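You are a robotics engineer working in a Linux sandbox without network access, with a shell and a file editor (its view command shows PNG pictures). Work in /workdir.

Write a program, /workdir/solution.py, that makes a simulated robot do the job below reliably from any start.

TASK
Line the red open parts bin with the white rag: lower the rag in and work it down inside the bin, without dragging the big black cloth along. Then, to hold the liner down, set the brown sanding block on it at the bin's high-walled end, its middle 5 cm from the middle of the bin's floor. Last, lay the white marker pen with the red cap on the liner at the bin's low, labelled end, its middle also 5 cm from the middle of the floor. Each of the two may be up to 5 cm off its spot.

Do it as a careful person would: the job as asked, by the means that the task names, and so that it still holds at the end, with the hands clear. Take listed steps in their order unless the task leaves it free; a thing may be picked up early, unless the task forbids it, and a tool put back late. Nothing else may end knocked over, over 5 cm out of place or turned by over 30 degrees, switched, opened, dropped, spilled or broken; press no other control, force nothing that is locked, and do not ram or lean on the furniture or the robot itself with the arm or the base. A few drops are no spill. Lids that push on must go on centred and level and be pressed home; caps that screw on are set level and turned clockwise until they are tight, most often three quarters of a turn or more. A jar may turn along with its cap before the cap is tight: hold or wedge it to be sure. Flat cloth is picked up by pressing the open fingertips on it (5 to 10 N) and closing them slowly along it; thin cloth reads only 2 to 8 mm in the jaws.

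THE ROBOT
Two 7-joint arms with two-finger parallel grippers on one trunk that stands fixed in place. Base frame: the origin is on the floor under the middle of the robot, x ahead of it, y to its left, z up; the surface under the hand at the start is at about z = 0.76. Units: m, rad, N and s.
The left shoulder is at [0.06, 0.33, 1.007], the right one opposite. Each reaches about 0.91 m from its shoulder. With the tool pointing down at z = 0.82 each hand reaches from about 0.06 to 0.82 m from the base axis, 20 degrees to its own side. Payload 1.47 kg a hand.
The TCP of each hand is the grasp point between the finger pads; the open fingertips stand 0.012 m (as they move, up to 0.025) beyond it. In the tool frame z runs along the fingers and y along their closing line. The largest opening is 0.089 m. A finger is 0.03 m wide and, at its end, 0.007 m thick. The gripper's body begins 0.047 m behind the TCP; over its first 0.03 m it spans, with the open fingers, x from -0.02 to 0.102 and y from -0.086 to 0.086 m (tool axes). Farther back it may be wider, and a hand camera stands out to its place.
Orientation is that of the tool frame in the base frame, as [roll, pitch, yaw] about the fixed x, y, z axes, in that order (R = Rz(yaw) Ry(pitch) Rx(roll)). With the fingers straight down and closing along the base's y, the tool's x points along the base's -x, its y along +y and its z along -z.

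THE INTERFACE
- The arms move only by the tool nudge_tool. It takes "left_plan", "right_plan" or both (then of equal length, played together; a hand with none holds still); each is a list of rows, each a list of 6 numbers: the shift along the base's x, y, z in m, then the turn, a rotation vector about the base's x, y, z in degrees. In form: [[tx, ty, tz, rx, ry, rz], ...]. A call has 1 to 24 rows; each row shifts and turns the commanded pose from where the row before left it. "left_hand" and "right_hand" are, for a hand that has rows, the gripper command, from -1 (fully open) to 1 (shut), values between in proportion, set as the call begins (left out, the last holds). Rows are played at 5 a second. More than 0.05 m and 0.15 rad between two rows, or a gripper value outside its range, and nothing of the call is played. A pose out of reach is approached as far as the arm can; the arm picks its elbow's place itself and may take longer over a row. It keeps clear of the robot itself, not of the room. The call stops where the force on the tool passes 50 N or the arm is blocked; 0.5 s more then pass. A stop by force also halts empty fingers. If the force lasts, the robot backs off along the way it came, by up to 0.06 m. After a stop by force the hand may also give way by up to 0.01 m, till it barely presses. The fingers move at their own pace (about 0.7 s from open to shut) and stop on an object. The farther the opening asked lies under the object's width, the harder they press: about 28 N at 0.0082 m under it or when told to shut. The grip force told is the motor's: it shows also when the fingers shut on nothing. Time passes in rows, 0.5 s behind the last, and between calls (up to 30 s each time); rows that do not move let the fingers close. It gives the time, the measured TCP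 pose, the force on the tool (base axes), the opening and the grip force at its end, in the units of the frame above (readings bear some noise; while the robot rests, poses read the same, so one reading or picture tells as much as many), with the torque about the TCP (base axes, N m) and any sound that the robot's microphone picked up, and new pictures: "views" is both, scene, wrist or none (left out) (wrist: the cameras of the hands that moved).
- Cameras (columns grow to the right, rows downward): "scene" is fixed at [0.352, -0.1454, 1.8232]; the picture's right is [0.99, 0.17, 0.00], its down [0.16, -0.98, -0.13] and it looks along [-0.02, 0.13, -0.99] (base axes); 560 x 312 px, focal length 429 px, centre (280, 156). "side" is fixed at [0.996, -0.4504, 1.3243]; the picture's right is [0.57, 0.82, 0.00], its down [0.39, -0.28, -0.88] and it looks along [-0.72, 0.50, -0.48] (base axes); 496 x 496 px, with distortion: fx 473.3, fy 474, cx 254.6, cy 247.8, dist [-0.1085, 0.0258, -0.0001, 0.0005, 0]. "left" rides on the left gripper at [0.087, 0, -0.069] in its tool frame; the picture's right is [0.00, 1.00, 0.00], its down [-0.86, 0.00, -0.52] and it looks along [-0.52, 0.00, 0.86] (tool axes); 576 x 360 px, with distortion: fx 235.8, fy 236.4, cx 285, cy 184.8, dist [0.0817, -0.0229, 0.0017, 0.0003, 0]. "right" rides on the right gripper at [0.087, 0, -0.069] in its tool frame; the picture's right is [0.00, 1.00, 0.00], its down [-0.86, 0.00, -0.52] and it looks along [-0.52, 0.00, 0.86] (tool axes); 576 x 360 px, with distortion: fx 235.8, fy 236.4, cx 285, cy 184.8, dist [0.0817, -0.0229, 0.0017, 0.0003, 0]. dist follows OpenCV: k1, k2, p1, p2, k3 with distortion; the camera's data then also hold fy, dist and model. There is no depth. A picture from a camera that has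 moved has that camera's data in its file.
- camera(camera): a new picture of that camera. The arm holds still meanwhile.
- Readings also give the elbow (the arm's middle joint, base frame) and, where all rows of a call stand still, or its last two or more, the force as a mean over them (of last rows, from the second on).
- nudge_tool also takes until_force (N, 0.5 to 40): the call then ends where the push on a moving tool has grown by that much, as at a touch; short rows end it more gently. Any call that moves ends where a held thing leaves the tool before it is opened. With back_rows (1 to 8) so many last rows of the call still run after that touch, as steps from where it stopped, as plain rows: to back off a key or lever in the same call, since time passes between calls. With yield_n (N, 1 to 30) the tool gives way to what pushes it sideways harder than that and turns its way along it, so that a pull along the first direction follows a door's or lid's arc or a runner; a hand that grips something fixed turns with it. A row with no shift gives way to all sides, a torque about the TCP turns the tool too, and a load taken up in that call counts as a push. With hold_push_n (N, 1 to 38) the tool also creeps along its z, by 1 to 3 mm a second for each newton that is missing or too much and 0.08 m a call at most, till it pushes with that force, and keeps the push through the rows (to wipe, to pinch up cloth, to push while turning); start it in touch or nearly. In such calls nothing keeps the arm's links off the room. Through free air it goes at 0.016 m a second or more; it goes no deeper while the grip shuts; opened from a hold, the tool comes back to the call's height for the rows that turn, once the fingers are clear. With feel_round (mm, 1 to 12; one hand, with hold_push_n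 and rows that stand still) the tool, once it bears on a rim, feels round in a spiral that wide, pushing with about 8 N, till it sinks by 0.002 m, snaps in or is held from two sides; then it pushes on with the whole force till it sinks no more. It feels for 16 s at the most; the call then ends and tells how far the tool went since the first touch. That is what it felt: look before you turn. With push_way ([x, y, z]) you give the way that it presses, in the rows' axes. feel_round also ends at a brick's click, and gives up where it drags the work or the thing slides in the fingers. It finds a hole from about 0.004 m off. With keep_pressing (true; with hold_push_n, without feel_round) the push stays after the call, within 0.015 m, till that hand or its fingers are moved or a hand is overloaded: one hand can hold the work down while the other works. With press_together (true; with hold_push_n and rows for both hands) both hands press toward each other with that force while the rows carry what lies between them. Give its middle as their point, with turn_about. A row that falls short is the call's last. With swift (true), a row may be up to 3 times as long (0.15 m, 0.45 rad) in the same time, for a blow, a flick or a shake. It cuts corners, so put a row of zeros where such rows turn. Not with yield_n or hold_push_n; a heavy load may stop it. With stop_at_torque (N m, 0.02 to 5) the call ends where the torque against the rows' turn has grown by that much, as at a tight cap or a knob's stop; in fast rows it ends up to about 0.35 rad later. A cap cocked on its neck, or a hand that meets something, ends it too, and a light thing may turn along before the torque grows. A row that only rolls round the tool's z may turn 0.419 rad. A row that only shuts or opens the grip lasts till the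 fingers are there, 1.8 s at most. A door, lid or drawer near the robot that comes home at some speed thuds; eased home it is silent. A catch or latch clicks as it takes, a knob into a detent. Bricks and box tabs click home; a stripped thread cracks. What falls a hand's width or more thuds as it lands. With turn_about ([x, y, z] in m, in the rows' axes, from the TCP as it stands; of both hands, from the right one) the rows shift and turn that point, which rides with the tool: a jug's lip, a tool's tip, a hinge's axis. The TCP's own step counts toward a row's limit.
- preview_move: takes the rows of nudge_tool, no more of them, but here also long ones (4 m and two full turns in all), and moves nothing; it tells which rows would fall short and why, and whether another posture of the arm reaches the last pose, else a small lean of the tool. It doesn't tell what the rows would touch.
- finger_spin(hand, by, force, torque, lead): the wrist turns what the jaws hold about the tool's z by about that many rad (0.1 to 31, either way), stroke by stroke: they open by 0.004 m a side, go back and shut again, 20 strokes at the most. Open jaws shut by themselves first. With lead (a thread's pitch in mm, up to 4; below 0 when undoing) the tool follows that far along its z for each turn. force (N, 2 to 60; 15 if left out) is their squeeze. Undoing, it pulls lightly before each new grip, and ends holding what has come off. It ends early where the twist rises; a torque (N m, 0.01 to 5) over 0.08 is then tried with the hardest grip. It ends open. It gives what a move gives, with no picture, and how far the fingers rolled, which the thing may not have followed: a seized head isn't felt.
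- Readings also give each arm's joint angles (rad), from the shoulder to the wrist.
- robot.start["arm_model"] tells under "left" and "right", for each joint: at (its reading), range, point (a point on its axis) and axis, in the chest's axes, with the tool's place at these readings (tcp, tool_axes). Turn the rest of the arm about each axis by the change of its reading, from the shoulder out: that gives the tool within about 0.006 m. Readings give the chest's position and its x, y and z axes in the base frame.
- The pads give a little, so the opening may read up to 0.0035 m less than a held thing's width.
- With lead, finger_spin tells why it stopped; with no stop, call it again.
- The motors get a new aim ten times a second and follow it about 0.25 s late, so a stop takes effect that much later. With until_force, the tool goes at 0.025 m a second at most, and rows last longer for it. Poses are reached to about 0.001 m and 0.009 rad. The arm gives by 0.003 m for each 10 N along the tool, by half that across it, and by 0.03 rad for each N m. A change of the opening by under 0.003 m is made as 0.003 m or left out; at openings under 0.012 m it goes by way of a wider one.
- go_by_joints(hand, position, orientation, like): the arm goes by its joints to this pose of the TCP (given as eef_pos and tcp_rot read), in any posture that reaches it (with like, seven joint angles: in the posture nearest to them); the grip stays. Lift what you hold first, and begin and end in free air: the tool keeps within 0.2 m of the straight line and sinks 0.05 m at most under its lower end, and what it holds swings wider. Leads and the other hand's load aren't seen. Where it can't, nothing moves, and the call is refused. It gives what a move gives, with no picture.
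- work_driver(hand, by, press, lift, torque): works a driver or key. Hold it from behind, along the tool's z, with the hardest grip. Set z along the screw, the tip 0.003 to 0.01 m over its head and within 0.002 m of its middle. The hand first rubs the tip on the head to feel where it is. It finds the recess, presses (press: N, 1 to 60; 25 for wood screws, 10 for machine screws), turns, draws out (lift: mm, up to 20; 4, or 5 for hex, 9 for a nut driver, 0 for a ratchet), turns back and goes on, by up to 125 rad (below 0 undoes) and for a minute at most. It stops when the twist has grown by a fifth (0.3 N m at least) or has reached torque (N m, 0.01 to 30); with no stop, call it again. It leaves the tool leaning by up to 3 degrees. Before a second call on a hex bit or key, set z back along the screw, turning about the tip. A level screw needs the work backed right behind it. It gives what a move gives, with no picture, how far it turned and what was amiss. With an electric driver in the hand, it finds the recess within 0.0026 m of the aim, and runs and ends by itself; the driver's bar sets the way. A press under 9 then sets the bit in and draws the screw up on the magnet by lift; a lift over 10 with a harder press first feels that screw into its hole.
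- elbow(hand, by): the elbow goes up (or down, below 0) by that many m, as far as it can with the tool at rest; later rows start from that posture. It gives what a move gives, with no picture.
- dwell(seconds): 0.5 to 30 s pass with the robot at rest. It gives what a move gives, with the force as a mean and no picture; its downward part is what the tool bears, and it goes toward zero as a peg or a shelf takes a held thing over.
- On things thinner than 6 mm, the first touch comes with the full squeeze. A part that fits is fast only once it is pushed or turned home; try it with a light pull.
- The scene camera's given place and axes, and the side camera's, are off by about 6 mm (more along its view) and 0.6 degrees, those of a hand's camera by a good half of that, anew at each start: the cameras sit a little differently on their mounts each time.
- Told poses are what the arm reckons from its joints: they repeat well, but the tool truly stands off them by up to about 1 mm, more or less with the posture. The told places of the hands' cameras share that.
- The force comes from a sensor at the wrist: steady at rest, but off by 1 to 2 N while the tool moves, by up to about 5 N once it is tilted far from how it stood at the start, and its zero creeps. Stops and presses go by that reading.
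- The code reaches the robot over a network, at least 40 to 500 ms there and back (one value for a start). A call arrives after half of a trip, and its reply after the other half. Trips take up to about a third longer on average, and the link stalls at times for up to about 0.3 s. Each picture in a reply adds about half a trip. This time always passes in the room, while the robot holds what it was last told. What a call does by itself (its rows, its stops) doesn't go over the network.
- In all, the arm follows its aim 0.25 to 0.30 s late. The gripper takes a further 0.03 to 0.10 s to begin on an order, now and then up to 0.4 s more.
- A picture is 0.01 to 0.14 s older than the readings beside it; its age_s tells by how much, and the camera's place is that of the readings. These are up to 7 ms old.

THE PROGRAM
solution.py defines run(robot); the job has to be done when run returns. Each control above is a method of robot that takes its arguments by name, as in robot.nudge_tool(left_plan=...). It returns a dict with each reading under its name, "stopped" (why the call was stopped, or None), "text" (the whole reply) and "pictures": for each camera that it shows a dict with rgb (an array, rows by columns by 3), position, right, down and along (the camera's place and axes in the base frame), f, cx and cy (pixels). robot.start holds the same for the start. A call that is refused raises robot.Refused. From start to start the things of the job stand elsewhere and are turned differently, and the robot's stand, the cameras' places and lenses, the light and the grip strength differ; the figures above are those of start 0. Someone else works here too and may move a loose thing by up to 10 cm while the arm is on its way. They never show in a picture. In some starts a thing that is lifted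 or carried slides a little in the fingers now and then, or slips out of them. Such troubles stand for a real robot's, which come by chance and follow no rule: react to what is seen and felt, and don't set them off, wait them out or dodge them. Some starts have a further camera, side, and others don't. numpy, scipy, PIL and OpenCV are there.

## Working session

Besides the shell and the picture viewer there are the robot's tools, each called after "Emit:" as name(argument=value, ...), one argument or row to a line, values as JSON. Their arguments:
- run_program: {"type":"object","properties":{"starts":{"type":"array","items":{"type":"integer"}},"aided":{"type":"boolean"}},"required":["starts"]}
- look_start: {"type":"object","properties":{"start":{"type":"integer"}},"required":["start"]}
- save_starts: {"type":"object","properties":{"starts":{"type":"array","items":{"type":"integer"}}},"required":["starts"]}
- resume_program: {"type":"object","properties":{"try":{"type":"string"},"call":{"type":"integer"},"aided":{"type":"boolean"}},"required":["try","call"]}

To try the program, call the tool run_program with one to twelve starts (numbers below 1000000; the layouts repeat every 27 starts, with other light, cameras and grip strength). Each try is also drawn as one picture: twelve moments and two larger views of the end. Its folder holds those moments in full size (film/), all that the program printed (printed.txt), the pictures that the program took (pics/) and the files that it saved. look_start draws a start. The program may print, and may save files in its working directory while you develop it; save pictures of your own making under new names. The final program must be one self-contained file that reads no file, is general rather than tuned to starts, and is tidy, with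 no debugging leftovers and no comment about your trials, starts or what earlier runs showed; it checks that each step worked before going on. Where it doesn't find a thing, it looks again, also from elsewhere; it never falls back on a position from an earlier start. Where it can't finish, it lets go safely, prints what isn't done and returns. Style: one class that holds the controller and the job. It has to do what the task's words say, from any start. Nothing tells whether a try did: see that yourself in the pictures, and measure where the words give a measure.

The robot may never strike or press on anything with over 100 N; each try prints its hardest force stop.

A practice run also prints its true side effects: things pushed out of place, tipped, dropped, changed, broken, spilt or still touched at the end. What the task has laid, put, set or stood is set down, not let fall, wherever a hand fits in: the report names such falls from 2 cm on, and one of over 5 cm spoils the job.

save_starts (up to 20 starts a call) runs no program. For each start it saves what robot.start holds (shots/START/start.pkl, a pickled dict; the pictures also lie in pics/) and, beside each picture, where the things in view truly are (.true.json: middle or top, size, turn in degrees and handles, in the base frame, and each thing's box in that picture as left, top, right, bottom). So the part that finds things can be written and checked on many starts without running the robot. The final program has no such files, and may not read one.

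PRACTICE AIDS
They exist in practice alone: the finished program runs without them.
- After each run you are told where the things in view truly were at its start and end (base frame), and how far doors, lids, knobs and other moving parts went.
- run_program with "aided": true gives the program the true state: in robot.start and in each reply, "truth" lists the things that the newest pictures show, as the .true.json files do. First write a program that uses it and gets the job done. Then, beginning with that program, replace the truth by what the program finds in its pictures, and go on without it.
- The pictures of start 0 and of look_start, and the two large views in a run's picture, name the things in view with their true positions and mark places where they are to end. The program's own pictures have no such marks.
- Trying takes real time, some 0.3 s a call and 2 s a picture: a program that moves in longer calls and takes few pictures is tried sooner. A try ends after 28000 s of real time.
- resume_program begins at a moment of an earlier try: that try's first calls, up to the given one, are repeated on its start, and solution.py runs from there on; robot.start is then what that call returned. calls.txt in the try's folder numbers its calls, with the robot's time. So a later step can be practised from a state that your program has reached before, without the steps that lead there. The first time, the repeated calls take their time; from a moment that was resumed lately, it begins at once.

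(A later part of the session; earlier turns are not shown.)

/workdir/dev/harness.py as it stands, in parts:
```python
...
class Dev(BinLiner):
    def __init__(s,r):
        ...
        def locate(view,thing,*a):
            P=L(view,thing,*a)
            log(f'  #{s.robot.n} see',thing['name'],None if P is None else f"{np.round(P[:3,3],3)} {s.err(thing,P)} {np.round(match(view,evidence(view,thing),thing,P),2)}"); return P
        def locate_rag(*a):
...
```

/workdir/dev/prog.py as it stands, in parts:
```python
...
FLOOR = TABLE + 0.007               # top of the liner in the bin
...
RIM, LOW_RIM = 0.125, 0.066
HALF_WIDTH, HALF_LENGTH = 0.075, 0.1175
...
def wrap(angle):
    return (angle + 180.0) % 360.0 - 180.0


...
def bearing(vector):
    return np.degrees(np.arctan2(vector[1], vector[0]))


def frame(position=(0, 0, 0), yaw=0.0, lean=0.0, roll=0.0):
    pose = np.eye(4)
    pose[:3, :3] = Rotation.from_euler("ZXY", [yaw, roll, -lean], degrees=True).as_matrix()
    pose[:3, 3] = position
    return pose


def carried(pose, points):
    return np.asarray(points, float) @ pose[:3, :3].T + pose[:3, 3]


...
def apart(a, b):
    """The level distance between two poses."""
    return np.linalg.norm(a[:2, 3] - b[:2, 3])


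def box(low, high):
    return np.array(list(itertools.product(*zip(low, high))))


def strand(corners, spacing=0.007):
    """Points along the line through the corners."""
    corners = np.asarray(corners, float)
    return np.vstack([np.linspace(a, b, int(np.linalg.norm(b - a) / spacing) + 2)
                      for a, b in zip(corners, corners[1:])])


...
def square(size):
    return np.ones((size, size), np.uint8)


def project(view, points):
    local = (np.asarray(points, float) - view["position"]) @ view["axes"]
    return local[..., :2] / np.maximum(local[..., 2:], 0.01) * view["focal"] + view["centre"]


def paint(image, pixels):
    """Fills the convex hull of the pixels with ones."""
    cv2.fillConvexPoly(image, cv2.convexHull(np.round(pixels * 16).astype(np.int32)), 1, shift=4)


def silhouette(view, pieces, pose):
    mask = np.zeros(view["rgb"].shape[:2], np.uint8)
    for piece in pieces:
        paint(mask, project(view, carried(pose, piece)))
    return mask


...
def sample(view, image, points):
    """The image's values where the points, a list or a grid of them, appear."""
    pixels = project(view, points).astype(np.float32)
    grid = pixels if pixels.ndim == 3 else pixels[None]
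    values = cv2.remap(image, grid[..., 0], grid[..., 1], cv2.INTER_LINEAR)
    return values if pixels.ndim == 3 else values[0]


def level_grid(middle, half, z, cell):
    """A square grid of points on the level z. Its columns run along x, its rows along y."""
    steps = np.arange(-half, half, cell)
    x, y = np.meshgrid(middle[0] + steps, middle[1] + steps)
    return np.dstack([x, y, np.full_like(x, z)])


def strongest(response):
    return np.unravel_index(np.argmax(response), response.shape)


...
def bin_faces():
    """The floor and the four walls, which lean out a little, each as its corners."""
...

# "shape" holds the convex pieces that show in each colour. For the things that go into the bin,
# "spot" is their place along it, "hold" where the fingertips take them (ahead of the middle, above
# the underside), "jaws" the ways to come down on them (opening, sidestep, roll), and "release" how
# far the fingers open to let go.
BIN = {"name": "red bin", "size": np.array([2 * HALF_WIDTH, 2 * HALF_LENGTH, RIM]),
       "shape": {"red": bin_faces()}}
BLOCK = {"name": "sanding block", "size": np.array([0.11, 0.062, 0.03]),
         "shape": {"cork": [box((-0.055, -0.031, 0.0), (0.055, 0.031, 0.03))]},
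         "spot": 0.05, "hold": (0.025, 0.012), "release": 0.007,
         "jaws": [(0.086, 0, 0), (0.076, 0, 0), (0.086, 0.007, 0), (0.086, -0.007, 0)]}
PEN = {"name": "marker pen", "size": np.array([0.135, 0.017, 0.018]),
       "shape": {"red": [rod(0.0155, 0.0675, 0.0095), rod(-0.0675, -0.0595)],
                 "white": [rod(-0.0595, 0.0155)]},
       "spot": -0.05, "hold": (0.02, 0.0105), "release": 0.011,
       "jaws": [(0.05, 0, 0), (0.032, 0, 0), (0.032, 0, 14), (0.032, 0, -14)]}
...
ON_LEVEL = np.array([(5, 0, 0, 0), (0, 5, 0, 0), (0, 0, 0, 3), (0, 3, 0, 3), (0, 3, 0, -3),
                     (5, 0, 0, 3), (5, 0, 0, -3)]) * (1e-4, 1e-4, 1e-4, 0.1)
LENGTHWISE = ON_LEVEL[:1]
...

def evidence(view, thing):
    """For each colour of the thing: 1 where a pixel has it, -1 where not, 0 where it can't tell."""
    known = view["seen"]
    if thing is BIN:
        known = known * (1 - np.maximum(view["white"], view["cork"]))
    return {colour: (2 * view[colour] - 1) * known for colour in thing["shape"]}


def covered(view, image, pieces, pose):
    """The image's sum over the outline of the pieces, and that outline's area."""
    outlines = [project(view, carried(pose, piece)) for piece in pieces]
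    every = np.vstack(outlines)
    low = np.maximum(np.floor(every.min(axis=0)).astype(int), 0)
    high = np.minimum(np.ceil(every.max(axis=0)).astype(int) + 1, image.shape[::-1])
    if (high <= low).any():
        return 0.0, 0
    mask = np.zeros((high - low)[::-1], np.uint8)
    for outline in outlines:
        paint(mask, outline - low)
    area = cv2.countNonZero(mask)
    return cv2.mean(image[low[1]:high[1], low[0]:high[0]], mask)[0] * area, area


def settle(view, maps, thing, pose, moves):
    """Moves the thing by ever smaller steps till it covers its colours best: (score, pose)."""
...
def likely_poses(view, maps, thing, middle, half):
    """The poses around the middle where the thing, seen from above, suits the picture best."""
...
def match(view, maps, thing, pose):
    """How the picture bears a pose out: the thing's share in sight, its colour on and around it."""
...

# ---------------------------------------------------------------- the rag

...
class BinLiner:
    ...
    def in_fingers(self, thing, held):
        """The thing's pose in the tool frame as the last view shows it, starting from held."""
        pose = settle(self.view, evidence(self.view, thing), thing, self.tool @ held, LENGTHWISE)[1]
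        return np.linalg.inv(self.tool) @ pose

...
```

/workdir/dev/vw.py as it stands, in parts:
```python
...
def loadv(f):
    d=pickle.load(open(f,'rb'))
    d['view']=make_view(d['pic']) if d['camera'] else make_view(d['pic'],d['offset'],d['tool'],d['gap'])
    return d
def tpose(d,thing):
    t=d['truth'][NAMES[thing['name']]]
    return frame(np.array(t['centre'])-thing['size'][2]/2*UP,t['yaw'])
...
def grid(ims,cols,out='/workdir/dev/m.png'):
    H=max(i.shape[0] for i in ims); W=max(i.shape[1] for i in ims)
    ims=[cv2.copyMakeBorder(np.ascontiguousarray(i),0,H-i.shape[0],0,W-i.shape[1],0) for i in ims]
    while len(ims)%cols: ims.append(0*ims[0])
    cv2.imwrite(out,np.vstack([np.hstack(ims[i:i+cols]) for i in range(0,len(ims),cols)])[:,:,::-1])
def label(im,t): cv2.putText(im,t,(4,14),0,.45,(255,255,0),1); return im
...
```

View /workdir/dev/m.png

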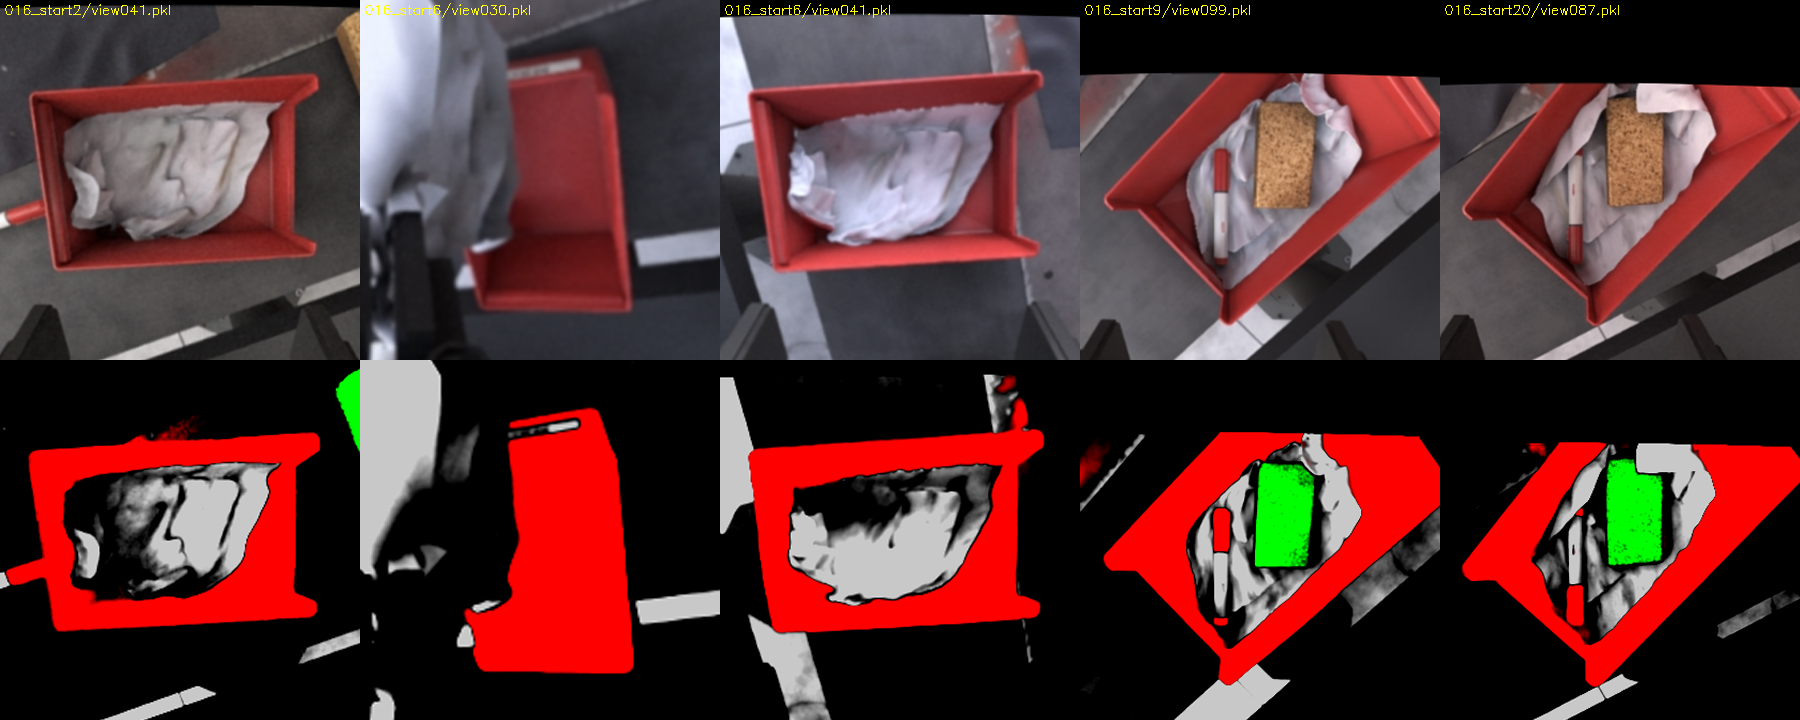

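```bash
cd /workdir && cat > dev/t_bin.py <<'EOF'
import sys; sys.path.insert(0,'/workdir/dev')
from vw import *
for f in sorted(sum([glob.glob(p) for p in sys.argv[1:]],[])):
    d=loadv(f); v=d['view']; T=tpose(d,BIN)
    maps=evidence(v,BIN); poses=likely_poses(v,maps,BIN,T[:3,3],0.5); poses+=[p@frame(yaw=180) for p in poses]
    if d['bin'] is not None: poses=[d['bin']]+[p for p in poses if p[:3,0]@d['bin'][:3,0]>0]
    P=max([settle(v,maps,BIN,p,ON_LEVEL) for p in poses],key=lambda x:x[0])[1]
    tot,area=covered(v,v['red']*v['seen'],BIN['shape']['red'],P)
    print(f[5:],d['camera'] or 'hand',f"gap {d['gap']:.3f} err {apart(P,T)*1000:.0f} {wrap(bearing(P[:3,0])-bearing(T[:3,0])):.0f}",np.round(match(v,maps,BIN,P),2),f'red {tot/max(area,1):.2f}')
EOF
time python dev/t_bin.py 'runs/016_*/view*.pkl'
```

```text
016_start2/view003.pkl hand gap 0.089 err 7 0 [1.   0.95 0.  ] red 0.94
016_start2/view005.pkl hand gap 0.089 err 8 0 [1.   0.97 0.06] red 0.97
016_start2/view007.pkl hand gap 0.089 err 9 0 [0.97 0.97 0.06] red 0.96
016_start2/view009.pkl hand gap 0.089 err 2 0 [0.99 0.96 0.06] red 0.95
016_start2/view010.pkl hand gap 0.089 err 5 1 [0.99 0.96 0.06] red 0.95
016_start2/view011.pkl hand gap 0.089 err 5 1 [0.99 0.96 0.06] red 0.95
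016_start2/view012.pkl scene gap 0.089 err 13 0 [1.  1.  0.1] red 0.99
016_start2/view013.pkl side gap 0.089 err 9 -0 [1.   0.99 0.09] red 0.99
016_start2/view015.pkl hand gap 0.089 err 5 0 [1.   0.99 0.06] red 0.98
016_start2/view017.pkl hand gap 0.089 err 3 0 [0.86 0.97 0.02] red 0.63
016_start2/view019.pkl hand gap 0.089 err 4 1 [0.52 0.97 0.05] red 0.39
016_start2/view025.pkl hand gap 0.089 err 4 1 [0.52 0.97 0.05] red 0.40
016_start2/view034.pkl hand gap 0.002 err 4 0 [1.   0.91 0.03] red 0.82
016_start2/view041.pkl hand gap 0.089 err 5 1 [1.   0.63 0.06] red 0.49
016_start2/view042.pkl hand gap 0.089 err 5 1 [1.   0.64 0.06] red 0.49
016_start2/view043.pkl scene gap 0.089 err 13 1 [1.   0.68 0.09] red 0.53
016_start2/view044.pkl side gap 0.089 err 9 -0 [1.   0.99 0.1 ] red 0.97
016_start2/view046.pkl hand gap 0.089 err 4 1 [1.   0.61 0.06] red 0.49
016_start2/view048.pkl hand gap 0.089 err 4 0 [1.   0.61 0.06] red 0.45
016_start2/view050.pkl hand gap 0.089 err 4 0 [0.85 0.83 0.02] red 0.47
016_start2/view052.pkl hand gap 0.089 err 2 0 [0.98 0.66 0.06] red 0.49
016_start2/view054.pkl hand gap 0.089 err 10 1 [0.5  0.82 0.01] red 0.42
016_start2/view056.pkl hand gap 0.089 err 408 58 [0.  0.5 0. ] red 0.00
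016_start2/view059.pkl hand gap 0.089 err 3 1 [0.97 0.78 0.15] red 0.54
016_start2/view061.pkl hand gap 0.089 err 2 1 [0.95 0.71 0.12] red 0.48
016_start2/view062.pkl hand gap 0.089 err 2 1 [0.95 0.72 0.12] red 0.48
016_start2/view064.pkl hand gap 0.089 err 2 1 [0.98 0.79 0.15] red 0.49
016_start2/view066.pkl hand gap 0.089 err 2 0 [1.   0.79 0.17] red 0.53
016_start2/view068.pkl hand gap 0.089 err 3 1 [0.98 0.68 0.14] red 0.51
016_start2/view070.pkl hand gap 0.089 err 2 1 [0.7  0.61 0.04] red 0.36
016_start20/view003.pkl hand gap 0.089 err 5 -1 [0.99 0.99 0.11] red 0.98
016_start20/view005.pkl hand gap 0.089 err 4 -0 [0.97 1.   0.09] red 0.99
016_start20/view007.pkl hand gap 0.089 err 3 0 [0.96 1.   0.08] red 0.99
016_start20/view009.pkl hand gap 0.089 err 5 0 [0.94 1.   0.09] red 0.98
016_start20/view010.pkl hand gap 0.089 err 1 0 [0.94 1.   0.09] red 0.98
016_start20/view011.pkl hand gap 0.089 err 1 0 [0.94 1.   0.09] red 0.98
016_start20/view012.pkl scene gap 0.089 err 16 -1 [1.   0.95 0.04] red 0.94
016_start20/view014.pkl hand gap 0.089 err 2 0 [0.32 1.   0.06] red 0.27
016_start20/view020.pkl hand gap 0.089 err 3 1 [0.27 1.   0.04] red 0.25
016_start20/view029.pkl hand gap 0.003 err 3 -1 [1.   1.   0.05] red 1.00
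016_start20/view036.pkl hand gap 0.089 err 1 -0 [1.   0.89 0.09] red 0.51
016_start20/view044.pkl hand gap 0.089 err 1 -0 [0.99 0.91 0.09] red 0.51
016_start20/view045.pkl hand gap 0.089 err 1 -0 [0.99 0.94 0.1 ] red 0.51
016_start20/view046.pkl scene gap 0.089 err 14 -1 [1.   0.5  0.05] red 0.22
016_start20/view048.pkl hand gap 0.089 err 1 0 [0.  0.5 0. ] red 0.00
016_start20/view050.pkl hand gap 0.086 err 4 -2 [0.   0.99 0.  ] red 0.09
016_start20/view054.pkl hand gap 0.062 err 1 0 [0.  0.5 0. ] red 0.00
016_start20/view057.pkl hand gap 0.062 err 0 -0 [0.75 0.8  0.08] red 0.16
016_start20/view063.pkl hand gap 0.089 err 0 -0 [0.98 0.88 0.1 ] red 0.56
016_start20/view064.pkl hand gap 0.089 err 0 -0 [0.99 0.87 0.1 ] red 0.56
016_start20/view067.pkl hand gap 0.089 err 4 -0 [0.95 0.72 0.08] red 0.54
016_start20/view069.pkl hand gap 0.089 err 7 -1 [0.96 0.75 0.08] red 0.55
016_start20/view070.pkl hand gap 0.089 err 7 -1 [0.96 0.78 0.08] red 0.55
016_start20/view072.pkl hand gap 0.089 err 6 -0 [0.6  0.65 0.02] red 0.24
016_start20/view074.pkl hand gap 0.050 err 8 -1 [0.28 0.98 0.02] red 0.26
016_start20/view078.pkl hand gap 0.017 err 155 -0 [0.01 0.82 0.  ] red 0.08
016_start20/view081.pkl hand gap 0.017 err 6 -0 [0.81 0.78 0.08] red 0.49
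016_start20/view087.pkl hand gap 0.089 err 5 -0 [0.82 0.73 0.04] red 0.49
016_start20/view089.pkl hand gap 0.089 err 5 -0 [0.89 0.68 0.04] red 0.49
016_start20/view091.pkl hand gap 0.089 err 5 -1 [0.99 0.76 0.04] red 0.56
016_start20/view092.pkl hand gap 0.089 err 5 -0 [0.99 0.76 0.05] red 0.56
016_start20/view093.pkl scene gap 0.089 err 421 57 [1.  0.5 0. ] red 0.00
016_start20/view094.pkl side gap 0.089 err 14 0 [1.   0.83 0.08] red 0.64
016_start20/view096.pkl hand gap 0.089 err 3 -0 [0.89 0.7  0.05] red 0.50
016_start20/view098.pkl hand gap 0.089 err 5 -1 [0.95 0.67 0.11] red 0.47
016_start20/view100.pkl hand gap 0.089 err 8 0 [0.78 0.87 0.04] red 0.59
016_start20/view103.pkl hand gap 0.089 err 3 -0 [0.47 1.   0.02] red 0.72
016_start20/view105.pkl hand gap 0.089 err 4 1 [0.07 0.97 0.02] red 0.22
016_start20/view108.pkl hand gap 0.089 err 5 -1 [0.7  0.6  0.03] red 0.35
016_start20/view110.pkl hand gap 0.089 err 4 -1 [1.   0.75 0.05] red 0.55
016_start20/view112.pkl hand gap 0.089 err 6 -0 [1.   0.77 0.06] red 0.55
016_start6/view003.pkl hand gap 0.089 err 6 0 [0.99 0.98 0.04] red 0.97
016_start6/view005.pkl hand gap 0.089 err 3 0 [0.99 0.99 0.04] red 0.98
016_start6/view007.pkl hand gap 0.089 err 2 0 [0.95 0.99 0.05] red 0.97
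016_start6/view009.pkl hand gap 0.089 err 5 -0 [0.96 0.99 0.05] red 0.98
016_start6/view010.pkl hand gap 0.089 err 2 -0 [0.96 0.99 0.05] red 0.98
016_start6/view011.pkl hand gap 0.089 err 2 -0 [0.96 0.99 0.05] red 0.98
016_start6/view012.pkl scene gap 0.089 err 4 1 [1.   0.89 0.12] red 0.89
016_start6/view014.pkl hand gap 0.089 err 3 0 [0.33 0.98 0.01] red 0.58
016_start6/view020.pkl hand gap 0.089 err 3 0 [0.26 0.99 0.01] red 0.54
016_start6/view030.pkl hand gap 0.006 err 17 0 [0.92 0.7  0.03] red 0.63
016_start6/view032.pkl hand gap 0.006 err 19 0 [0.73 0.59 0.04] red 0.37
016_start6/view034.pkl hand gap 0.006 err 150 -82 [0.27 0.71 0.1 ] red 0.11
016_start6/view041.pkl hand gap 0.089 err 2 0 [1.   0.73 0.06] red 0.53
016_start6/view042.pkl hand gap 0.089 err 2 0 [1.   0.73 0.05] red 0.53
016_start6/view043.pkl scene gap 0.089 err 272 29 [1. 0. 0.] red 0.00
016_start6/view044.pkl side gap 0.089 err 6 -1 [1.   0.67 0.1 ] red 0.57
016_start6/view046.pkl hand gap 0.089 err 1 0 [1.   0.67 0.07] red 0.48
016_start6/view048.pkl hand gap 0.089 err 2 0 [0.71 0.59 0.01] red 0.30
016_start6/view050.pkl hand gap 0.089 err 2 -1 [0.94 0.71 0.03] red 0.49
016_start6/view052.pkl hand gap 0.089 err 2 -0 [0.44 0.85 0.02] red 0.58
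016_start6/view055.pkl hand gap 0.089 err 3 0 [0.94 0.7  0.17] red 0.55
016_start6/view057.pkl hand gap 0.089 err 6 0 [0.97 0.67 0.17] red 0.55
016_start6/view058.pkl hand gap 0.089 err 6 0 [0.97 0.71 0.17] red 0.55
016_start6/view060.pkl hand gap 0.089 err 6 0 [0.99 0.68 0.17] red 0.54
016_start6/view061.pkl hand gap 0.089 err 6 0 [0.99 0.64 0.18] red 0.54
016_start6/view062.pkl scene gap 0.089 err 269 -39 [1. 0. 0.] red 0.00
016_start6/view063.pkl side gap 0.089 err 6 -1 [1.   0.67 0.09] red 0.57
016_start6/view065.pkl hand gap 0.089 err 6 0 [1.   0.61 0.17] red 0.48
016_start6/view067.pkl hand gap 0.089 err 227 -85 [0.25 0.57 0.03] red 0.10
016_start6/view070.pkl hand gap 0.089 err 3 -1 [0.94 0.66 0.02] red 0.47
016_start6/view072.pkl hand gap 0.089 err 2 -0 [0.37 0.9  0.03] red 0.62
016_start6/view075.pkl hand gap 0.089 err 65 -90 [0.29 0.93 0.01] red 0.64
016_start6/view077.pkl hand gap 0.089 err 2 1 [1.   0.71 0.18] red 0.53
016_start9/view003.pkl hand gap 0.089 err 1 0 [1.   0.99 0.1 ] red 0.98
016_start9/view005.pkl hand gap 0.089 err 2 0 [1.   0.99 0.04] red 0.99
016_start9/view007.pkl hand gap 0.089 err 2 0 [0.97 0.99 0.04] red 0.98
016_start9/view009.pkl hand gap 0.089 err 1 0 [0.95 0.99 0.04] red 0.97
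016_start9/view010.pkl hand gap 0.089 err 1 0 [0.95 0.99 0.04] red 0.97
016_start9/view011.pkl hand gap 0.089 err 1 -0 [0.95 0.99 0.04] red 0.98
016_start9/view012.pkl scene gap 0.089 err 15 -0 [1.   0.99 0.08] red 0.99
016_start9/view013.pkl side gap 0.089 err 9 -0 [1.   0.98 0.02] red 0.92
016_start9/view015.pkl hand gap 0.089 err 9 -0 [0.14 1.   0.  ] red 0.25
016_start9/view021.pkl hand gap 0.088 err 8 -0 [0.14 1.   0.  ] red 0.24
016_start9/view030.pkl hand gap 0.006 err 3 -0 [1.   0.99 0.02] red 0.99
016_start9/view037.pkl hand gap 0.089 err 2 0 [1.   0.79 0.04] red 0.56
016_start9/view043.pkl hand gap 0.089 err 2 0 [1.   0.81 0.05] red 0.52
016_start9/view051.pkl hand gap 0.089 err 2 0 [0.99 0.83 0.06] red 0.52
016_start9/view052.pkl hand gap 0.089 err 2 -0 [0.99 0.84 0.06] red 0.52
016_start9/view053.pkl scene gap 0.089 err 15 -0 [1.   0.69 0.07] red 0.46
016_start9/view055.pkl hand gap 0.089 err 3 -0 [0.4  1.   0.02] red 0.72
016_start9/view057.pkl hand gap 0.086 err 2 -0 [0.11 0.99 0.  ] red 0.58
016_start9/view061.pkl hand gap 0.062 err 2 -0 [0.  0.5 0. ] red 0.00
016_start9/view064.pkl hand gap 0.062 err 2 -0 [0.89 0.74 0.08] red 0.28
016_start9/view066.pkl hand gap 0.062 err 2 -0 [0.89 0.74 0.07] red 0.29
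016_start9/view068.pkl hand gap 0.062 err 2 -0 [0.89 0.75 0.08] red 0.28
016_start9/view074.pkl hand gap 0.089 err 1 0 [0.85 0.75 0.05] red 0.53
016_start9/view075.pkl hand gap 0.089 err 1 0 [0.85 0.78 0.05] red 0.53
016_start9/view076.pkl scene gap 0.089 err 13 0 [1.   0.62 0.05] red 0.48
016_start9/view079.pkl hand gap 0.089 err 6 -1 [0.96 0.77 0.03] red 0.56
016_start9/view081.pkl hand gap 0.089 err 6 -0 [0.97 0.76 0.04] red 0.56
016_start9/view082.pkl hand gap 0.089 err 1 -1 [0.97 0.82 0.04] red 0.56
016_start9/view084.pkl hand gap 0.089 err 209 -54 [0.08 0.93 0.05] red 0.06
016_start9/view086.pkl hand gap 0.050 err 4 -1 [0.05 0.99 0.  ] red 0.09
016_start9/view090.pkl hand gap 0.017 err 260 -90 [0.11 0.81 0.08] red 0.05
016_start9/view093.pkl hand gap 0.017 err 1 -0 [0.83 0.81 0.03] red 0.53
016_start9/view099.pkl hand gap 0.089 err 1 0 [0.85 0.78 0.02] red 0.54
016_start9/view101.pkl hand gap 0.089 err 1 -0 [1.   0.77 0.04] red 0.57
016_start9/view102.pkl hand gap 0.089 err 1 -0 [1.   0.78 0.04] red 0.57
016_start9/view105.pkl hand gap 0.089 err 0 -0 [0.67 0.7  0.  ] red 0.42
016_start9/view106.pkl scene gap 0.089 err 13 1 [1.   0.68 0.07] red 0.53
016_start9/view108.pkl hand gap 0.089 err 2 0 [0.6  0.72 0.  ] red 0.43
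016_start9/view109.pkl side gap 0.089 err 10 -1 [1.   0.9  0.02] red 0.71
016_start9/view111.pkl hand gap 0.089 err 2 -0 [1.   0.7  0.06] red 0.50
016_start9/view113.pkl hand gap 0.089 err 5 -0 [0.71 0.89 0.04] red 0.54
016_start9/view115.pkl hand gap 0.089 err 3 1 [0.73 0.89 0.02] red 0.62
016_start9/view117.pkl hand gap 0.089 err 1 -0 [0.79 0.75 0.  ] red 0.52
016_start9/view119.pkl hand gap 0.089 err 60 -90 [0.3  0.92 0.02] red 0.66
016_start9/view122.pkl hand gap 0.089 err 1 -1 [0.47 0.59 0.01] red 0.30
016_start9/view124.pkl hand gap 0.089 err 1 -0 [0.74 0.59 0.02] red 0.44
016_start9/view126.pkl hand gap 0.089 err 2 -1 [1.   0.78 0.04] red 0.58
016_start9/view129.pkl hand gap 0.089 err 1 -0 [0.64 0.7  0.  ] red 0.42
real	0m30.133s
user	0m30.027s
sys	0m0.937s
```

View /workdir/runs/016_start9/film.png

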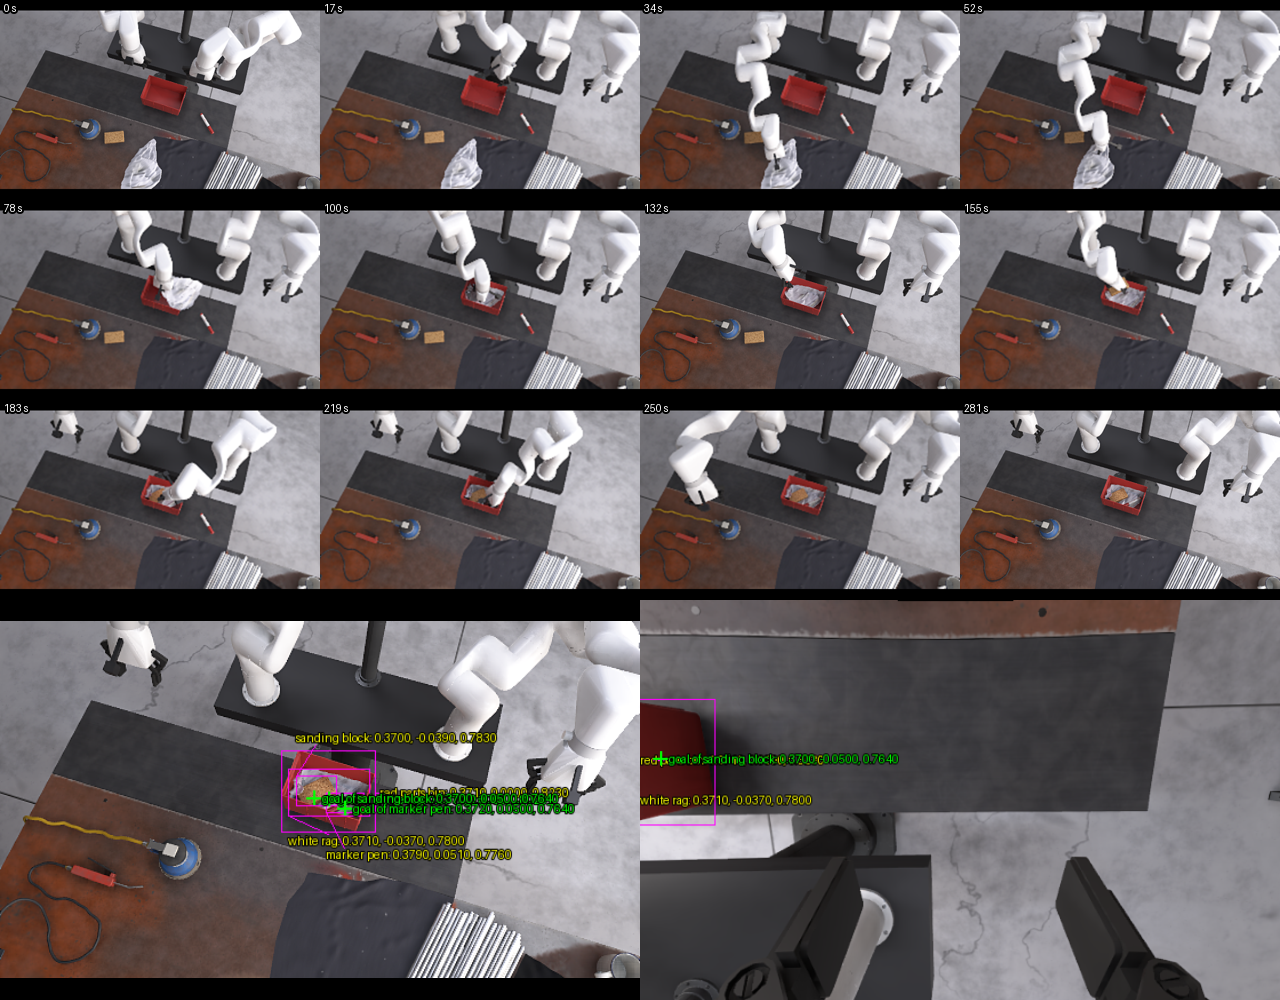

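```bash
cd /workdir && cp dev/prog.py dev/prog_v1.py && python - <<'EOF'
s=open('dev/prog.py').read()
def rep(a,b):
    global s
    assert s.count(a)==1,(s.count(a),a)
    s=s.replace(a,b)
rep('''# "shape" holds the convex pieces that show in each colour. For the things that go into the bin,
# "spot" is their place along it, "hold" where the fingertips take them (ahead of the middle, above
# the underside), "jaws" the ways to come down on them (opening, sidestep, roll), and "release" how
# far the fingers open to let go.
BIN = {"name": "red bin", "size": np.array([2 * HALF_WIDTH, 2 * HALF_LENGTH, RIM]),
       "shape": {"red": bin_faces()}}
''','''# "shape" holds the convex pieces that show in each colour, "hollow" the part that may show any.
# For the things that go into the bin, "spot" is their place along it, "hold" where the fingertips
# take them (ahead of the middle, above the underside), "jaws" the ways to come down on them
# (opening, sidestep, roll), and "release" how far the fingers open to let go.
BIN = {"name": "red bin", "size": np.array([2 * HALF_WIDTH, 2 * HALF_LENGTH, RIM]),
       "shape": {"red": bin_faces()},
       "hollow": np.vstack([box((-0.062, -0.104, 0.012), (0.062, 0.104, LOW_RIM - 0.012)),
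                            box((-0.062, -0.06, 0.012), (0.062, 0.104, RIM - 0.012))])}
''')
a=s.index('def evidence('); b=s.index('def covered(')
s=s[:a]+s[b:]
a=s.index('def covered('); b=s.index('# ---------------------------------------------------------------- the rag')
s=s[:a]+'''def covered(view, colour, pieces, pose):
    """How many pixels in the outline of the pieces are seen to have the colour, and how many not."""
    outlines = [project(view, carried(pose, piece)) for piece in pieces]
    every = np.vstack(outlines)
    low = np.maximum(np.floor(every.min(axis=0)).astype(int), 0)
    high = np.minimum(np.ceil(every.max(axis=0)).astype(int) + 1, view["seen"].shape[::-1])
    if (high <= low).any():
        return np.zeros(2)
    mask = np.zeros((high - low)[::-1], np.uint8)
    for outline in outlines:
        paint(mask, outline - low)
    window = np.s_[low[1]:high[1], low[0]:high[0]]
    seen = view["seen"][window] * mask
    hits = np.sum(seen * view[colour][window])
    return np.array([hits, seen.sum() - hits])


def evidence(view, thing, pose):
    """For each colour of the thing, how many pixels speak for this pose and how many against."""
    counts = np.array([covered(view, *part, pose) for part in thing["shape"].items()])
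    if "hollow" in thing:
        counts[0, 1] -= covered(view, "red", [thing["hollow"]], pose)[1]
    return counts


def settle(view, thing, pose, moves):
    """Moves the thing by ever smaller steps till it covers its colours best: (score, pose)."""
    def score(trial):
        return evidence(view, thing, trial).sum(axis=0) @ (1, -1)

    best = score(pose)
    for size in (16, 8, 4, 2, 1):
        steps = [frame(step[:3], step[3]) for step in size * np.vstack([moves, -moves])]
        improved = True
        while improved:
            improved = False
            for step in steps:
                value = score(pose @ step)
                if value > best:
                    best, pose, improved = value, pose @ step, True
    return best, pose


def likely_poses(view, thing, middle, half):
    """The poses around the middle where the thing, seen from above, suits the picture best."""
    cell, contrast = (0.008, 0.2) if thing is BIN else (0.003, 0.7)
    reach = int(np.linalg.norm(thing["size"][:2]) / 2 / cell) + 6
    ground = level_grid(middle, half, middle[2] + 0.75 * thing["size"][2], cell)
    plans = {colour: sample(view, view[colour] * view["seen"], ground) for colour in thing["shape"]}
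    found = []
    for yaw in range(0, 360 if thing is PEN else 180, 10):
        response = 0.0
        for colour, plan in plans.items():
            inside = np.zeros((2 * reach + 1,) * 2, np.uint8)
            for piece in thing["shape"][colour]:
                paint(inside, carried(frame(yaw=yaw), piece)[:, :2] / cell + reach)
            ring = cv2.dilate(inside, square(9)) - cv2.dilate(inside, square(3))
            kernel = inside / inside.sum() - contrast * ring / ring.sum()
            response = response + cv2.filter2D(plan, -1, kernel, borderType=cv2.BORDER_CONSTANT)
        found.append((response.max(), frame((*ground[strongest(response)][:2], middle[2]), yaw)))
    found.sort(key=lambda item: -item[0])
    return [pose for _, pose in found[:3]]


def match(view, thing, pose):
    """How the picture bears a pose out: the thing's share in sight, its colour on and around it."""
    sight, around = [], []
    margin = box((-0.012, -0.012, 0), (0.012, 0.012, 0))
    for colour, pieces in thing["shape"].items():
        points = carried(pose, np.vstack([strand(piece) for piece in pieces]))
        sight.append(sample(view, view["seen"], points).mean())
        grown = [np.vstack([piece + shift for shift in margin]) for piece in pieces]
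        ring = covered(view, colour, grown, pose) - covered(view, colour, pieces, pose)
        around.append(ring[0] / max(ring.sum(), 1))
    on = [hits / max(hits + misses, 1) for hits, misses in evidence(view, thing, pose)]
    return min(sight), min(on), min(around)


def locate(view, thing, middle, half, before=None):
    """The pose of the thing within half of the middle and on its level, or None.

    Given its pose before, the bin is taken to still face about the same way.
    """
    poses = likely_poses(view, thing, middle, half)
    if thing is BIN:
        poses += [pose @ frame(yaw=180) for pose in poses]
        if before is not None:
            poses = [before] + [pose for pose in poses if pose[:3, 0] @ before[:3, 0] > 0]
    _, pose = max((settle(view, thing, pose, ON_LEVEL) for pose in poses), key=lambda fit: fit[0])
    sight, on, around = match(view, thing, pose)
    return pose if sight > 0.6 and on > 0.6 and around < 0.35 else None


def by_the_bin(view, pose, inside):
    """The view for seeking a thing outside the bin, off its label, or inside it.

    Inside, all lies in red shade, and only what is red and narrow can be the pen's cap.
    """
    mask = silhouette(view, BIN["shape"]["red"], pose)
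    if not inside:
        return {**view, "seen": view["seen"] * (1 - mask)}
    size = int(0.014 * view["focal"][0] / np.linalg.norm(view["position"] - pose[:3, 3])) * 2 + 1
    disc = cv2.getStructuringElement(cv2.MORPH_ELLIPSE, (size, size))
    narrow = cv2.morphologyEx(np.maximum(view["red"], 1 - cv2.erode(mask, square(5))),
                              cv2.MORPH_TOPHAT, disc)
    return {**view, "cork": view["brown"] * mask, "red": narrow,
            "white": (1 - np.maximum(view["red"], view["brown"])) * mask}


'''+s[b:]
rep("pose = settle(self.view, evidence(self.view, thing), thing, self.tool @ held, LENGTHWISE)[1]","_, pose = settle(self.view, thing, self.tool @ held, LENGTHWISE)")
open('dev/prog.py','w').write(s)
h=open('dev/harness.py').read().replace("match(view,evidence(view,thing),thing,P)","match(view,thing,P)"); open('dev/harness.py','w').write(h)
EOF
cat > dev/t_bin.py <<'EOF'
import sys; sys.path.insert(0,'/workdir/dev')
from vw import *
E=[]
for f in sorted(sum([glob.glob(p) for p in sys.argv[1:]],[])):
    d=loadv(f); v=d['view']; T=tpose(d,BIN)
    poses=likely_poses(v,BIN,T[:3,3],0.5); poses+=[p@frame(yaw=180) for p in poses]
    if d['bin'] is not None: poses=[p for p in poses if p[:3,0]@d['bin'][:3,0]>0] or [d['bin']]
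    P=max([settle(v,BIN,p,ON_LEVEL) for p in poses],key=lambda x:x[0])[1]
    m=match(v,BIN,P); ok=m[0]>.6 and m[1]>.6 and m[2]<.35; e=apart(P,T)*1000; vis=match(v,BIN,T)[0]>.6
    if ok and not d['camera']: E.append((e,m[1]))
    if (ok and (e>(18 if d['camera'] else 7) or m[1]<.8)) or (vis and not ok): print(f[5:],d['camera'] or 'hand',f"gap {d['gap']:.3f} err {e:.0f} {wrap(bearing(P[:3,0])-bearing(T[:3,0])):.0f}",np.round(m,2),ok)
print(len(E),np.percentile(E,[0,5,50,95,100],axis=0).T.round(2))
EOF
cat > dev/t_in.py <<'EOF'
# finder for block / pen inside the bin on pickled views
import sys; sys.path.insert(0,'/workdir/dev')
from vw import *
for f in sorted(sum([glob.glob(p) for p in sys.argv[1:]],[])):
    d=loadv(f); v=d['view']; B=d['bin']
    if B is None or d['gap']<.08 or match(v,BIN,B)[0]<.6: continue
    w=by_the_bin(v,B,True); out=''
    for th in (BLOCK,PEN):
        T=tpose(d,th); inside=(np.abs(carried(np.linalg.inv(B),T[:3,3])[:2])<(.075,.117)).all()
        P=max([settle(w,th,p,ON_LEVEL) for p in likely_poses(w,th,(*B[:2,3],FLOOR),.15)],key=lambda x:x[0])[1]
        m=match(w,th,P); ok=m[0]>.6 and m[1]>.6 and m[2]<.35
        if inside or ok or m[1]>.45: out+=f" | {th['name'][:4]} in={inside} ok={ok} err {apart(P,T)*1000:.0f} {wrap(bearing(P[:3,0])-bearing(T[:3,0])):.0f} {np.round(m,2)}"
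    if out: print(f[5:],d['camera'] or 'hand',out)
EOF
(time python dev/t_bin.py 'runs/016_*/view*.pkl') 2>&1 & python dev/t_in.py 'runs/016_*/view*.pkl' > /tmp/in.txt; wait; cat /tmp/in.txt
```

```text
016_start2/view003.pkl hand gap 0.089 err 10 0 [1.   0.95 0.  ] True
016_start2/view005.pkl hand gap 0.089 err 8 0 [1.   0.97 0.06] True
016_start2/view007.pkl hand gap 0.089 err 9 0 [0.97 0.96 0.06] True
016_start2/view056.pkl hand gap 0.089 err 8 -3 [0.74 0.9  0.02] True
016_start2/view070.pkl hand gap 0.089 err 15 87 [0.93 0.73 0.19] True
016_start20/view046.pkl scene gap 0.089 err 15 -1 [1.   0.66 0.05] True
016_start20/view057.pkl hand gap 0.062 err 53 -92 [0.67 0.67 0.05] True
016_start20/view072.pkl hand gap 0.089 err 33 16 [0.76 0.77 0.04] True
016_start20/view081.pkl hand gap 0.017 err 41 -90 [0.7  0.75 0.04] True
016_start20/view093.pkl scene gap 0.089 err 13 -2 [1.   0.74 0.03] True
016_start20/view100.pkl hand gap 0.089 err 8 0 [0.78 0.99 0.06] True
016_start6/view003.pkl hand gap 0.089 err 8 0 [1.   0.97 0.04] True
016_start6/view030.pkl hand gap 0.006 err 17 0 [0.92 0.85 0.04] True
016_start6/view032.pkl hand gap 0.006 err 1 1 [0.78 0.79 0.01] True
016_start6/view034.pkl hand gap 0.006 err 44 18 [0.78 0.69 0.08] True
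016_start6/view044.pkl side gap 0.089 err 87 -3 [1.   0.8  0.27] True
016_start6/view063.pkl side gap 0.089 err 87 -3 [1.   0.8  0.27] True
016_start6/view070.pkl hand gap 0.089 err 13 70 [0.91 0.85 0.12] True
016_start9/view053.pkl scene gap 0.089 err 27 61 [1.   0.71 0.21] True
016_start9/view064.pkl hand gap 0.062 err 132 -100 [0.71 0.79 0.05] True
016_start9/view066.pkl hand gap 0.062 err 148 -1 [0.59 0.81 0.05] False
016_start9/view068.pkl hand gap 0.062 err 132 -100 [0.72 0.79 0.06] True
016_start9/view076.pkl scene gap 0.089 err 14 -56 [1.   0.69 0.14] True
016_start9/view105.pkl hand gap 0.089 err 45 88 [0.9  0.72 0.03] True
016_start9/view108.pkl hand gap 0.089 err 53 90 [0.72 0.76 0.02] True
016_start9/view113.pkl hand gap 0.089 err 28 91 [0.94 0.89 0.19] True
016_start9/view115.pkl hand gap 0.089 err 31 -96 [0.9  0.89 0.21] True
016_start9/view129.pkl hand gap 0.089 err 49 89 [0.78 0.75 0.02] True
105 [[  0.31   0.89   3.49  44.84 132.22]
 [  0.67   0.75   0.97   1.     1.  ]]

real	0m43.304s
user	0m42.650s
sys	0m0.362s
016_start20/view046.pkl scene  | mark in=False ok=True err 334 165 [1.   0.7  0.08]
016_start20/view063.pkl hand  | sand in=True ok=True err 0 2 [1.  0.8 0. ]
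016_start20/view064.pkl hand  | sand in=True ok=True err 1 2 [1.  0.8 0. ]
016_start20/view067.pkl hand  | sand in=True ok=True err 5 -1 [1.   0.83 0.  ]
016_start20/view069.pkl hand  | sand in=True ok=True err 7 0 [1.   0.83 0.  ]
016_start20/view070.pkl hand  | sand in=True ok=True err 6 1 [1.   0.83 0.  ]
016_start20/view072.pkl hand  | sand in=True ok=False err 26 0 [0.5  0.87 0.12]
016_start20/view087.pkl hand  | sand in=True ok=True err 6 -3 [1.   0.84 0.  ] | mark in=True ok=True err 3 -1 [1.   0.72 0.02]
016_start20/view089.pkl hand  | sand in=True ok=True err 6 -2 [1.   0.84 0.  ] | mark in=True ok=True err 3 -2 [1.   0.7  0.01]
016_start20/view091.pkl hand  | sand in=True ok=True err 7 -0 [1.  0.8 0. ] | mark in=True ok=True err 6 2 [1.   0.62 0.01]
016_start20/view092.pkl hand  | sand in=True ok=True err 6 -0 [1.  0.8 0. ] | mark in=True ok=True err 4 -4 [1.   0.6  0.01]
016_start20/view093.pkl scene  | sand in=True ok=True err 18 -3 [1.   0.69 0.  ] | mark in=True ok=False err 126 -153 [1.   0.57 0.17]
016_start20/view094.pkl side  | sand in=True ok=True err 22 -30 [1.   0.74 0.04] | mark in=True ok=False err 30 63 [1.   0.29 0.08]
016_start20/view096.pkl hand  | sand in=True ok=True err 3 0 [1.   0.84 0.  ] | mark in=True ok=True err 2 -1 [1.   0.78 0.03]
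016_start20/view098.pkl hand  | sand in=True ok=True err 5 0 [1.   0.76 0.  ] | mark in=True ok=False err 8 6 [1.   0.49 0.02]
016_start20/view100.pkl hand  | sand in=True ok=False err 30 3 [1.   0.53 0.  ] | mark in=True ok=False err 35 -79 [1.   0.27 0.02]
016_start20/view108.pkl hand  | sand in=True ok=True err 9 -6 [0.61 0.92 0.02] | mark in=True ok=True err 5 -1 [1.   0.61 0.08]
016_start20/view110.pkl hand  | sand in=True ok=True err 5 1 [1.   0.82 0.  ] | mark in=True ok=True err 6 -1 [1.   0.74 0.01]
016_start20/view112.pkl hand  | sand in=True ok=True err 5 2 [1.   0.76 0.  ] | mark in=True ok=True err 7 -1 [1.   0.61 0.01]
016_start9/view074.pkl hand  | sand in=True ok=True err 2 -179 [1.   0.84 0.  ]
016_start9/view075.pkl hand  | sand in=True ok=True err 2 -178 [1.   0.84 0.  ]
016_start9/view076.pkl scene  | sand in=True ok=True err 15 -178 [ 1.    0.71 -0.  ]
016_start9/view079.pkl hand  | sand in=True ok=True err 6 179 [1.   0.87 0.  ]
016_start9/view081.pkl hand  | sand in=True ok=True err 5 178 [1.   0.87 0.  ]
016_start9/view082.pkl hand  | sand in=True ok=True err 3 -179 [1.   0.86 0.  ]
016_start9/view099.pkl hand  | sand in=True ok=True err 3 178 [1.   0.88 0.  ] | mark in=True ok=True err 2 0 [1.   0.77 0.  ]
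016_start9/view101.pkl hand  | sand in=True ok=True err 2 179 [1.   0.85 0.  ] | mark in=True ok=True err 3 0 [1.   0.74 0.  ]
016_start9/view102.pkl hand  | sand in=True ok=True err 1 -179 [1.   0.85 0.  ] | mark in=True ok=True err 3 -2 [1.   0.73 0.01]
016_start9/view105.pkl hand  | sand in=True ok=True err 1 -180 [1.   0.81 0.  ] | mark in=True ok=False err 5 8 [0.86 0.34 0.01]
016_start9/view106.pkl scene  | sand in=True ok=True err 14 -178 [1.   0.71 0.  ] | mark in=True ok=False err 47 -162 [1.   0.06 0.  ]
016_start9/view108.pkl hand  | sand in=True ok=True err 1 180 [1.   0.79 0.  ] | mark in=True ok=False err 23 174 [0.52 0.   0.01]
016_start9/view109.pkl side  | sand in=True ok=True err 7 135 [1.   0.66 0.04] | mark in=True ok=False err 29 -120 [1.   0.31 0.09]
016_start9/view111.pkl hand  | sand in=True ok=True err 3 -180 [1.   0.85 0.  ] | mark in=True ok=True err 3 -1 [1.   0.72 0.01]
016_start9/view113.pkl hand  | sand in=True ok=False err 29 105 [0.47 0.69 0.17] | mark in=True ok=False err 115 -39 [0.59 0.   0.  ]
016_start9/view115.pkl hand  | sand in=True ok=False err 5 -179 [1.   0.39 0.  ] | mark in=True ok=False err 51 125 [0.52 0.1  0.02]
016_start9/view117.pkl hand  | sand in=True ok=True err 1 -180 [1.   0.85 0.  ] | mark in=True ok=True err 2 0 [1.   0.82 0.06]
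016_start9/view124.pkl hand  | sand in=True ok=True err 3 178 [0.97 0.89 0.  ] | mark in=True ok=True err 2 0 [1.   0.79 0.  ]
016_start9/view126.pkl hand  | sand in=True ok=True err 6 -179 [1.   0.82 0.  ] | mark in=True ok=True err 0 -1 [1.   0.75 0.01]
016_start9/view129.pkl hand  | sand in=True ok=True err 1 -180 [1.   0.81 0.  ] | mark in=True ok=False err 10 18 [0.89 0.2  0.02]
```

```bash
cd /workdir && cat > /tmp/t.py <<'EOF'
import sys; sys.path.insert(0,'/workdir/dev')
from vw import *
ims=[]
for f in ['016_start6/view030','016_start6/view032','016_start6/view034','016_start2/view034','016_start9/view064','016_start20/view057']:
    d=loadv(f'runs/{f}.pkl'); v=d['view']; T=tpose(d,BIN); im=v['rgb'].clip(0,255).astype(np.uint8).copy()
    s,P=settle(v,BIN,d['bin'],ON_LEVEL)
    outline(im,v,BIN['shape']['red'],T,(0,255,0)); outline(im,v,BIN['shape']['red'],P,(255,255,0))
    print(f,apart(P,T),s,evidence(v,BIN,d['bin']),evidence(v,BIN,P),match(v,BIN,P))
    ims.append(label(im,f))
grid(ims,3)
EOF
python /tmp/t.py; sed -n 44,58p runs/016_start6/log.txt | cut -c1-200
```

```text
016_start6/view030 0.004535663619008863 5561.28125 [[6647.5293 1244.1416]] [[6651.577  1090.2959]] (np.float32(0.9308229), np.float32(0.859169), np.float32(0.0073415157))
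016_start6/view032 0.0024748441717360584 2781.033447265625 [[3777.4077 1061.717 ]] [[3766.079    985.04565]] (np.float32(0.7712656), np.float32(0.792671), np.float32(0.009172676))
016_start6/view034 0.0011339694586007735 2007.233642578125 [[3019.4692 1055.7493]] [[2998.226    990.99243]] (np.float32(0.744), np.float32(0.7515823), np.float32(0.01673459))
016_start2/view034 0.007916150731095407 11038.3134765625 [[12209.7     1253.9502]] [[12198.89    1160.5762]] (np.float32(1.0), np.float32(0.91312706), np.float32(0.024582982))
016_start9/view064 0.0014835081101995428 11384.748046875 [[16756.268   5434.1543]] [[16699.248  5314.5  ]] (np.float32(0.88694793), np.float32(0.7585827), np.float32(0.08469911))
016_start20/view057 0.0004471556592201728 4730.98583984375 [[7365.2554 2885.2363]] [[7479.3413 2748.3555]] (np.float32(0.7438125), np.float32(0.731283), np.float32(0.02929658))
#27 t=87.1/360 r n=19 [0.658, -0.09, 1.192] F [-0.3, -0.2, 0.4] gap 0.0057 J7 1.9 
#28 t=89.6/383 r n=24 [0.635, -0.078, 1.191] F [-0.5, -0.1, -0.2] gap 0.0057 J7 1.3 
#29 t=91.6/403 r n=5 [0.622, -0.072, 1.192] F [-0.3, -0.1, 0.2] gap 0.0057 J7 0.8 
  #30 see red bin None
#31 t=94.0/432 r n=19 [0.614, -0.068, 1.191] F [-0.5, 0.1, 0.3] gap 0.0057 J7 0.7 
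  #32 see red bin None
#33 t=96.2/455 r n=17 [0.612, -0.068, 1.189] F [-0.4, -0.3, 0.1] gap 0.0057 J7 0.7 
  #34 see red bin None
#35 t=102.9/542 r n=24 [0.483, -0.027, 0.979] F [-0.1, -0.4, 0.0] gap 0.0051 J7 -0.7 
#36 t=107.5/609 r n=18 [0.344, -0.041, 0.923] F [-0.6, 0.1, 0.4] gap 0.0051 J7 -0.7 
#37 t=111.4/648 r n=10 until=5.00 [0.369, -0.045, 0.86] F [-0.7, 0.0, 0.2] gap 0.0051 J7 -0.7 
#38 t=113.0/662 r n=2 right=0.55 [0.369, -0.045, 0.86] F [-0.4, -0.2, 0.2] gap 0.0205 J7 -0.7 
#39 t=115.3/675 r n=6 [0.368, -0.045, 0.95] F [-0.2, -0.2, 0.2] gap 0.0205 J7 -0.7 
#40 t=117.9/679 r n=5 right=-1.00 [0.409, -0.098, 1.056] F [-0.4, 0.4, 0.1] gap 0.0888 J7 -1.1 
  #41 see red bin None
```

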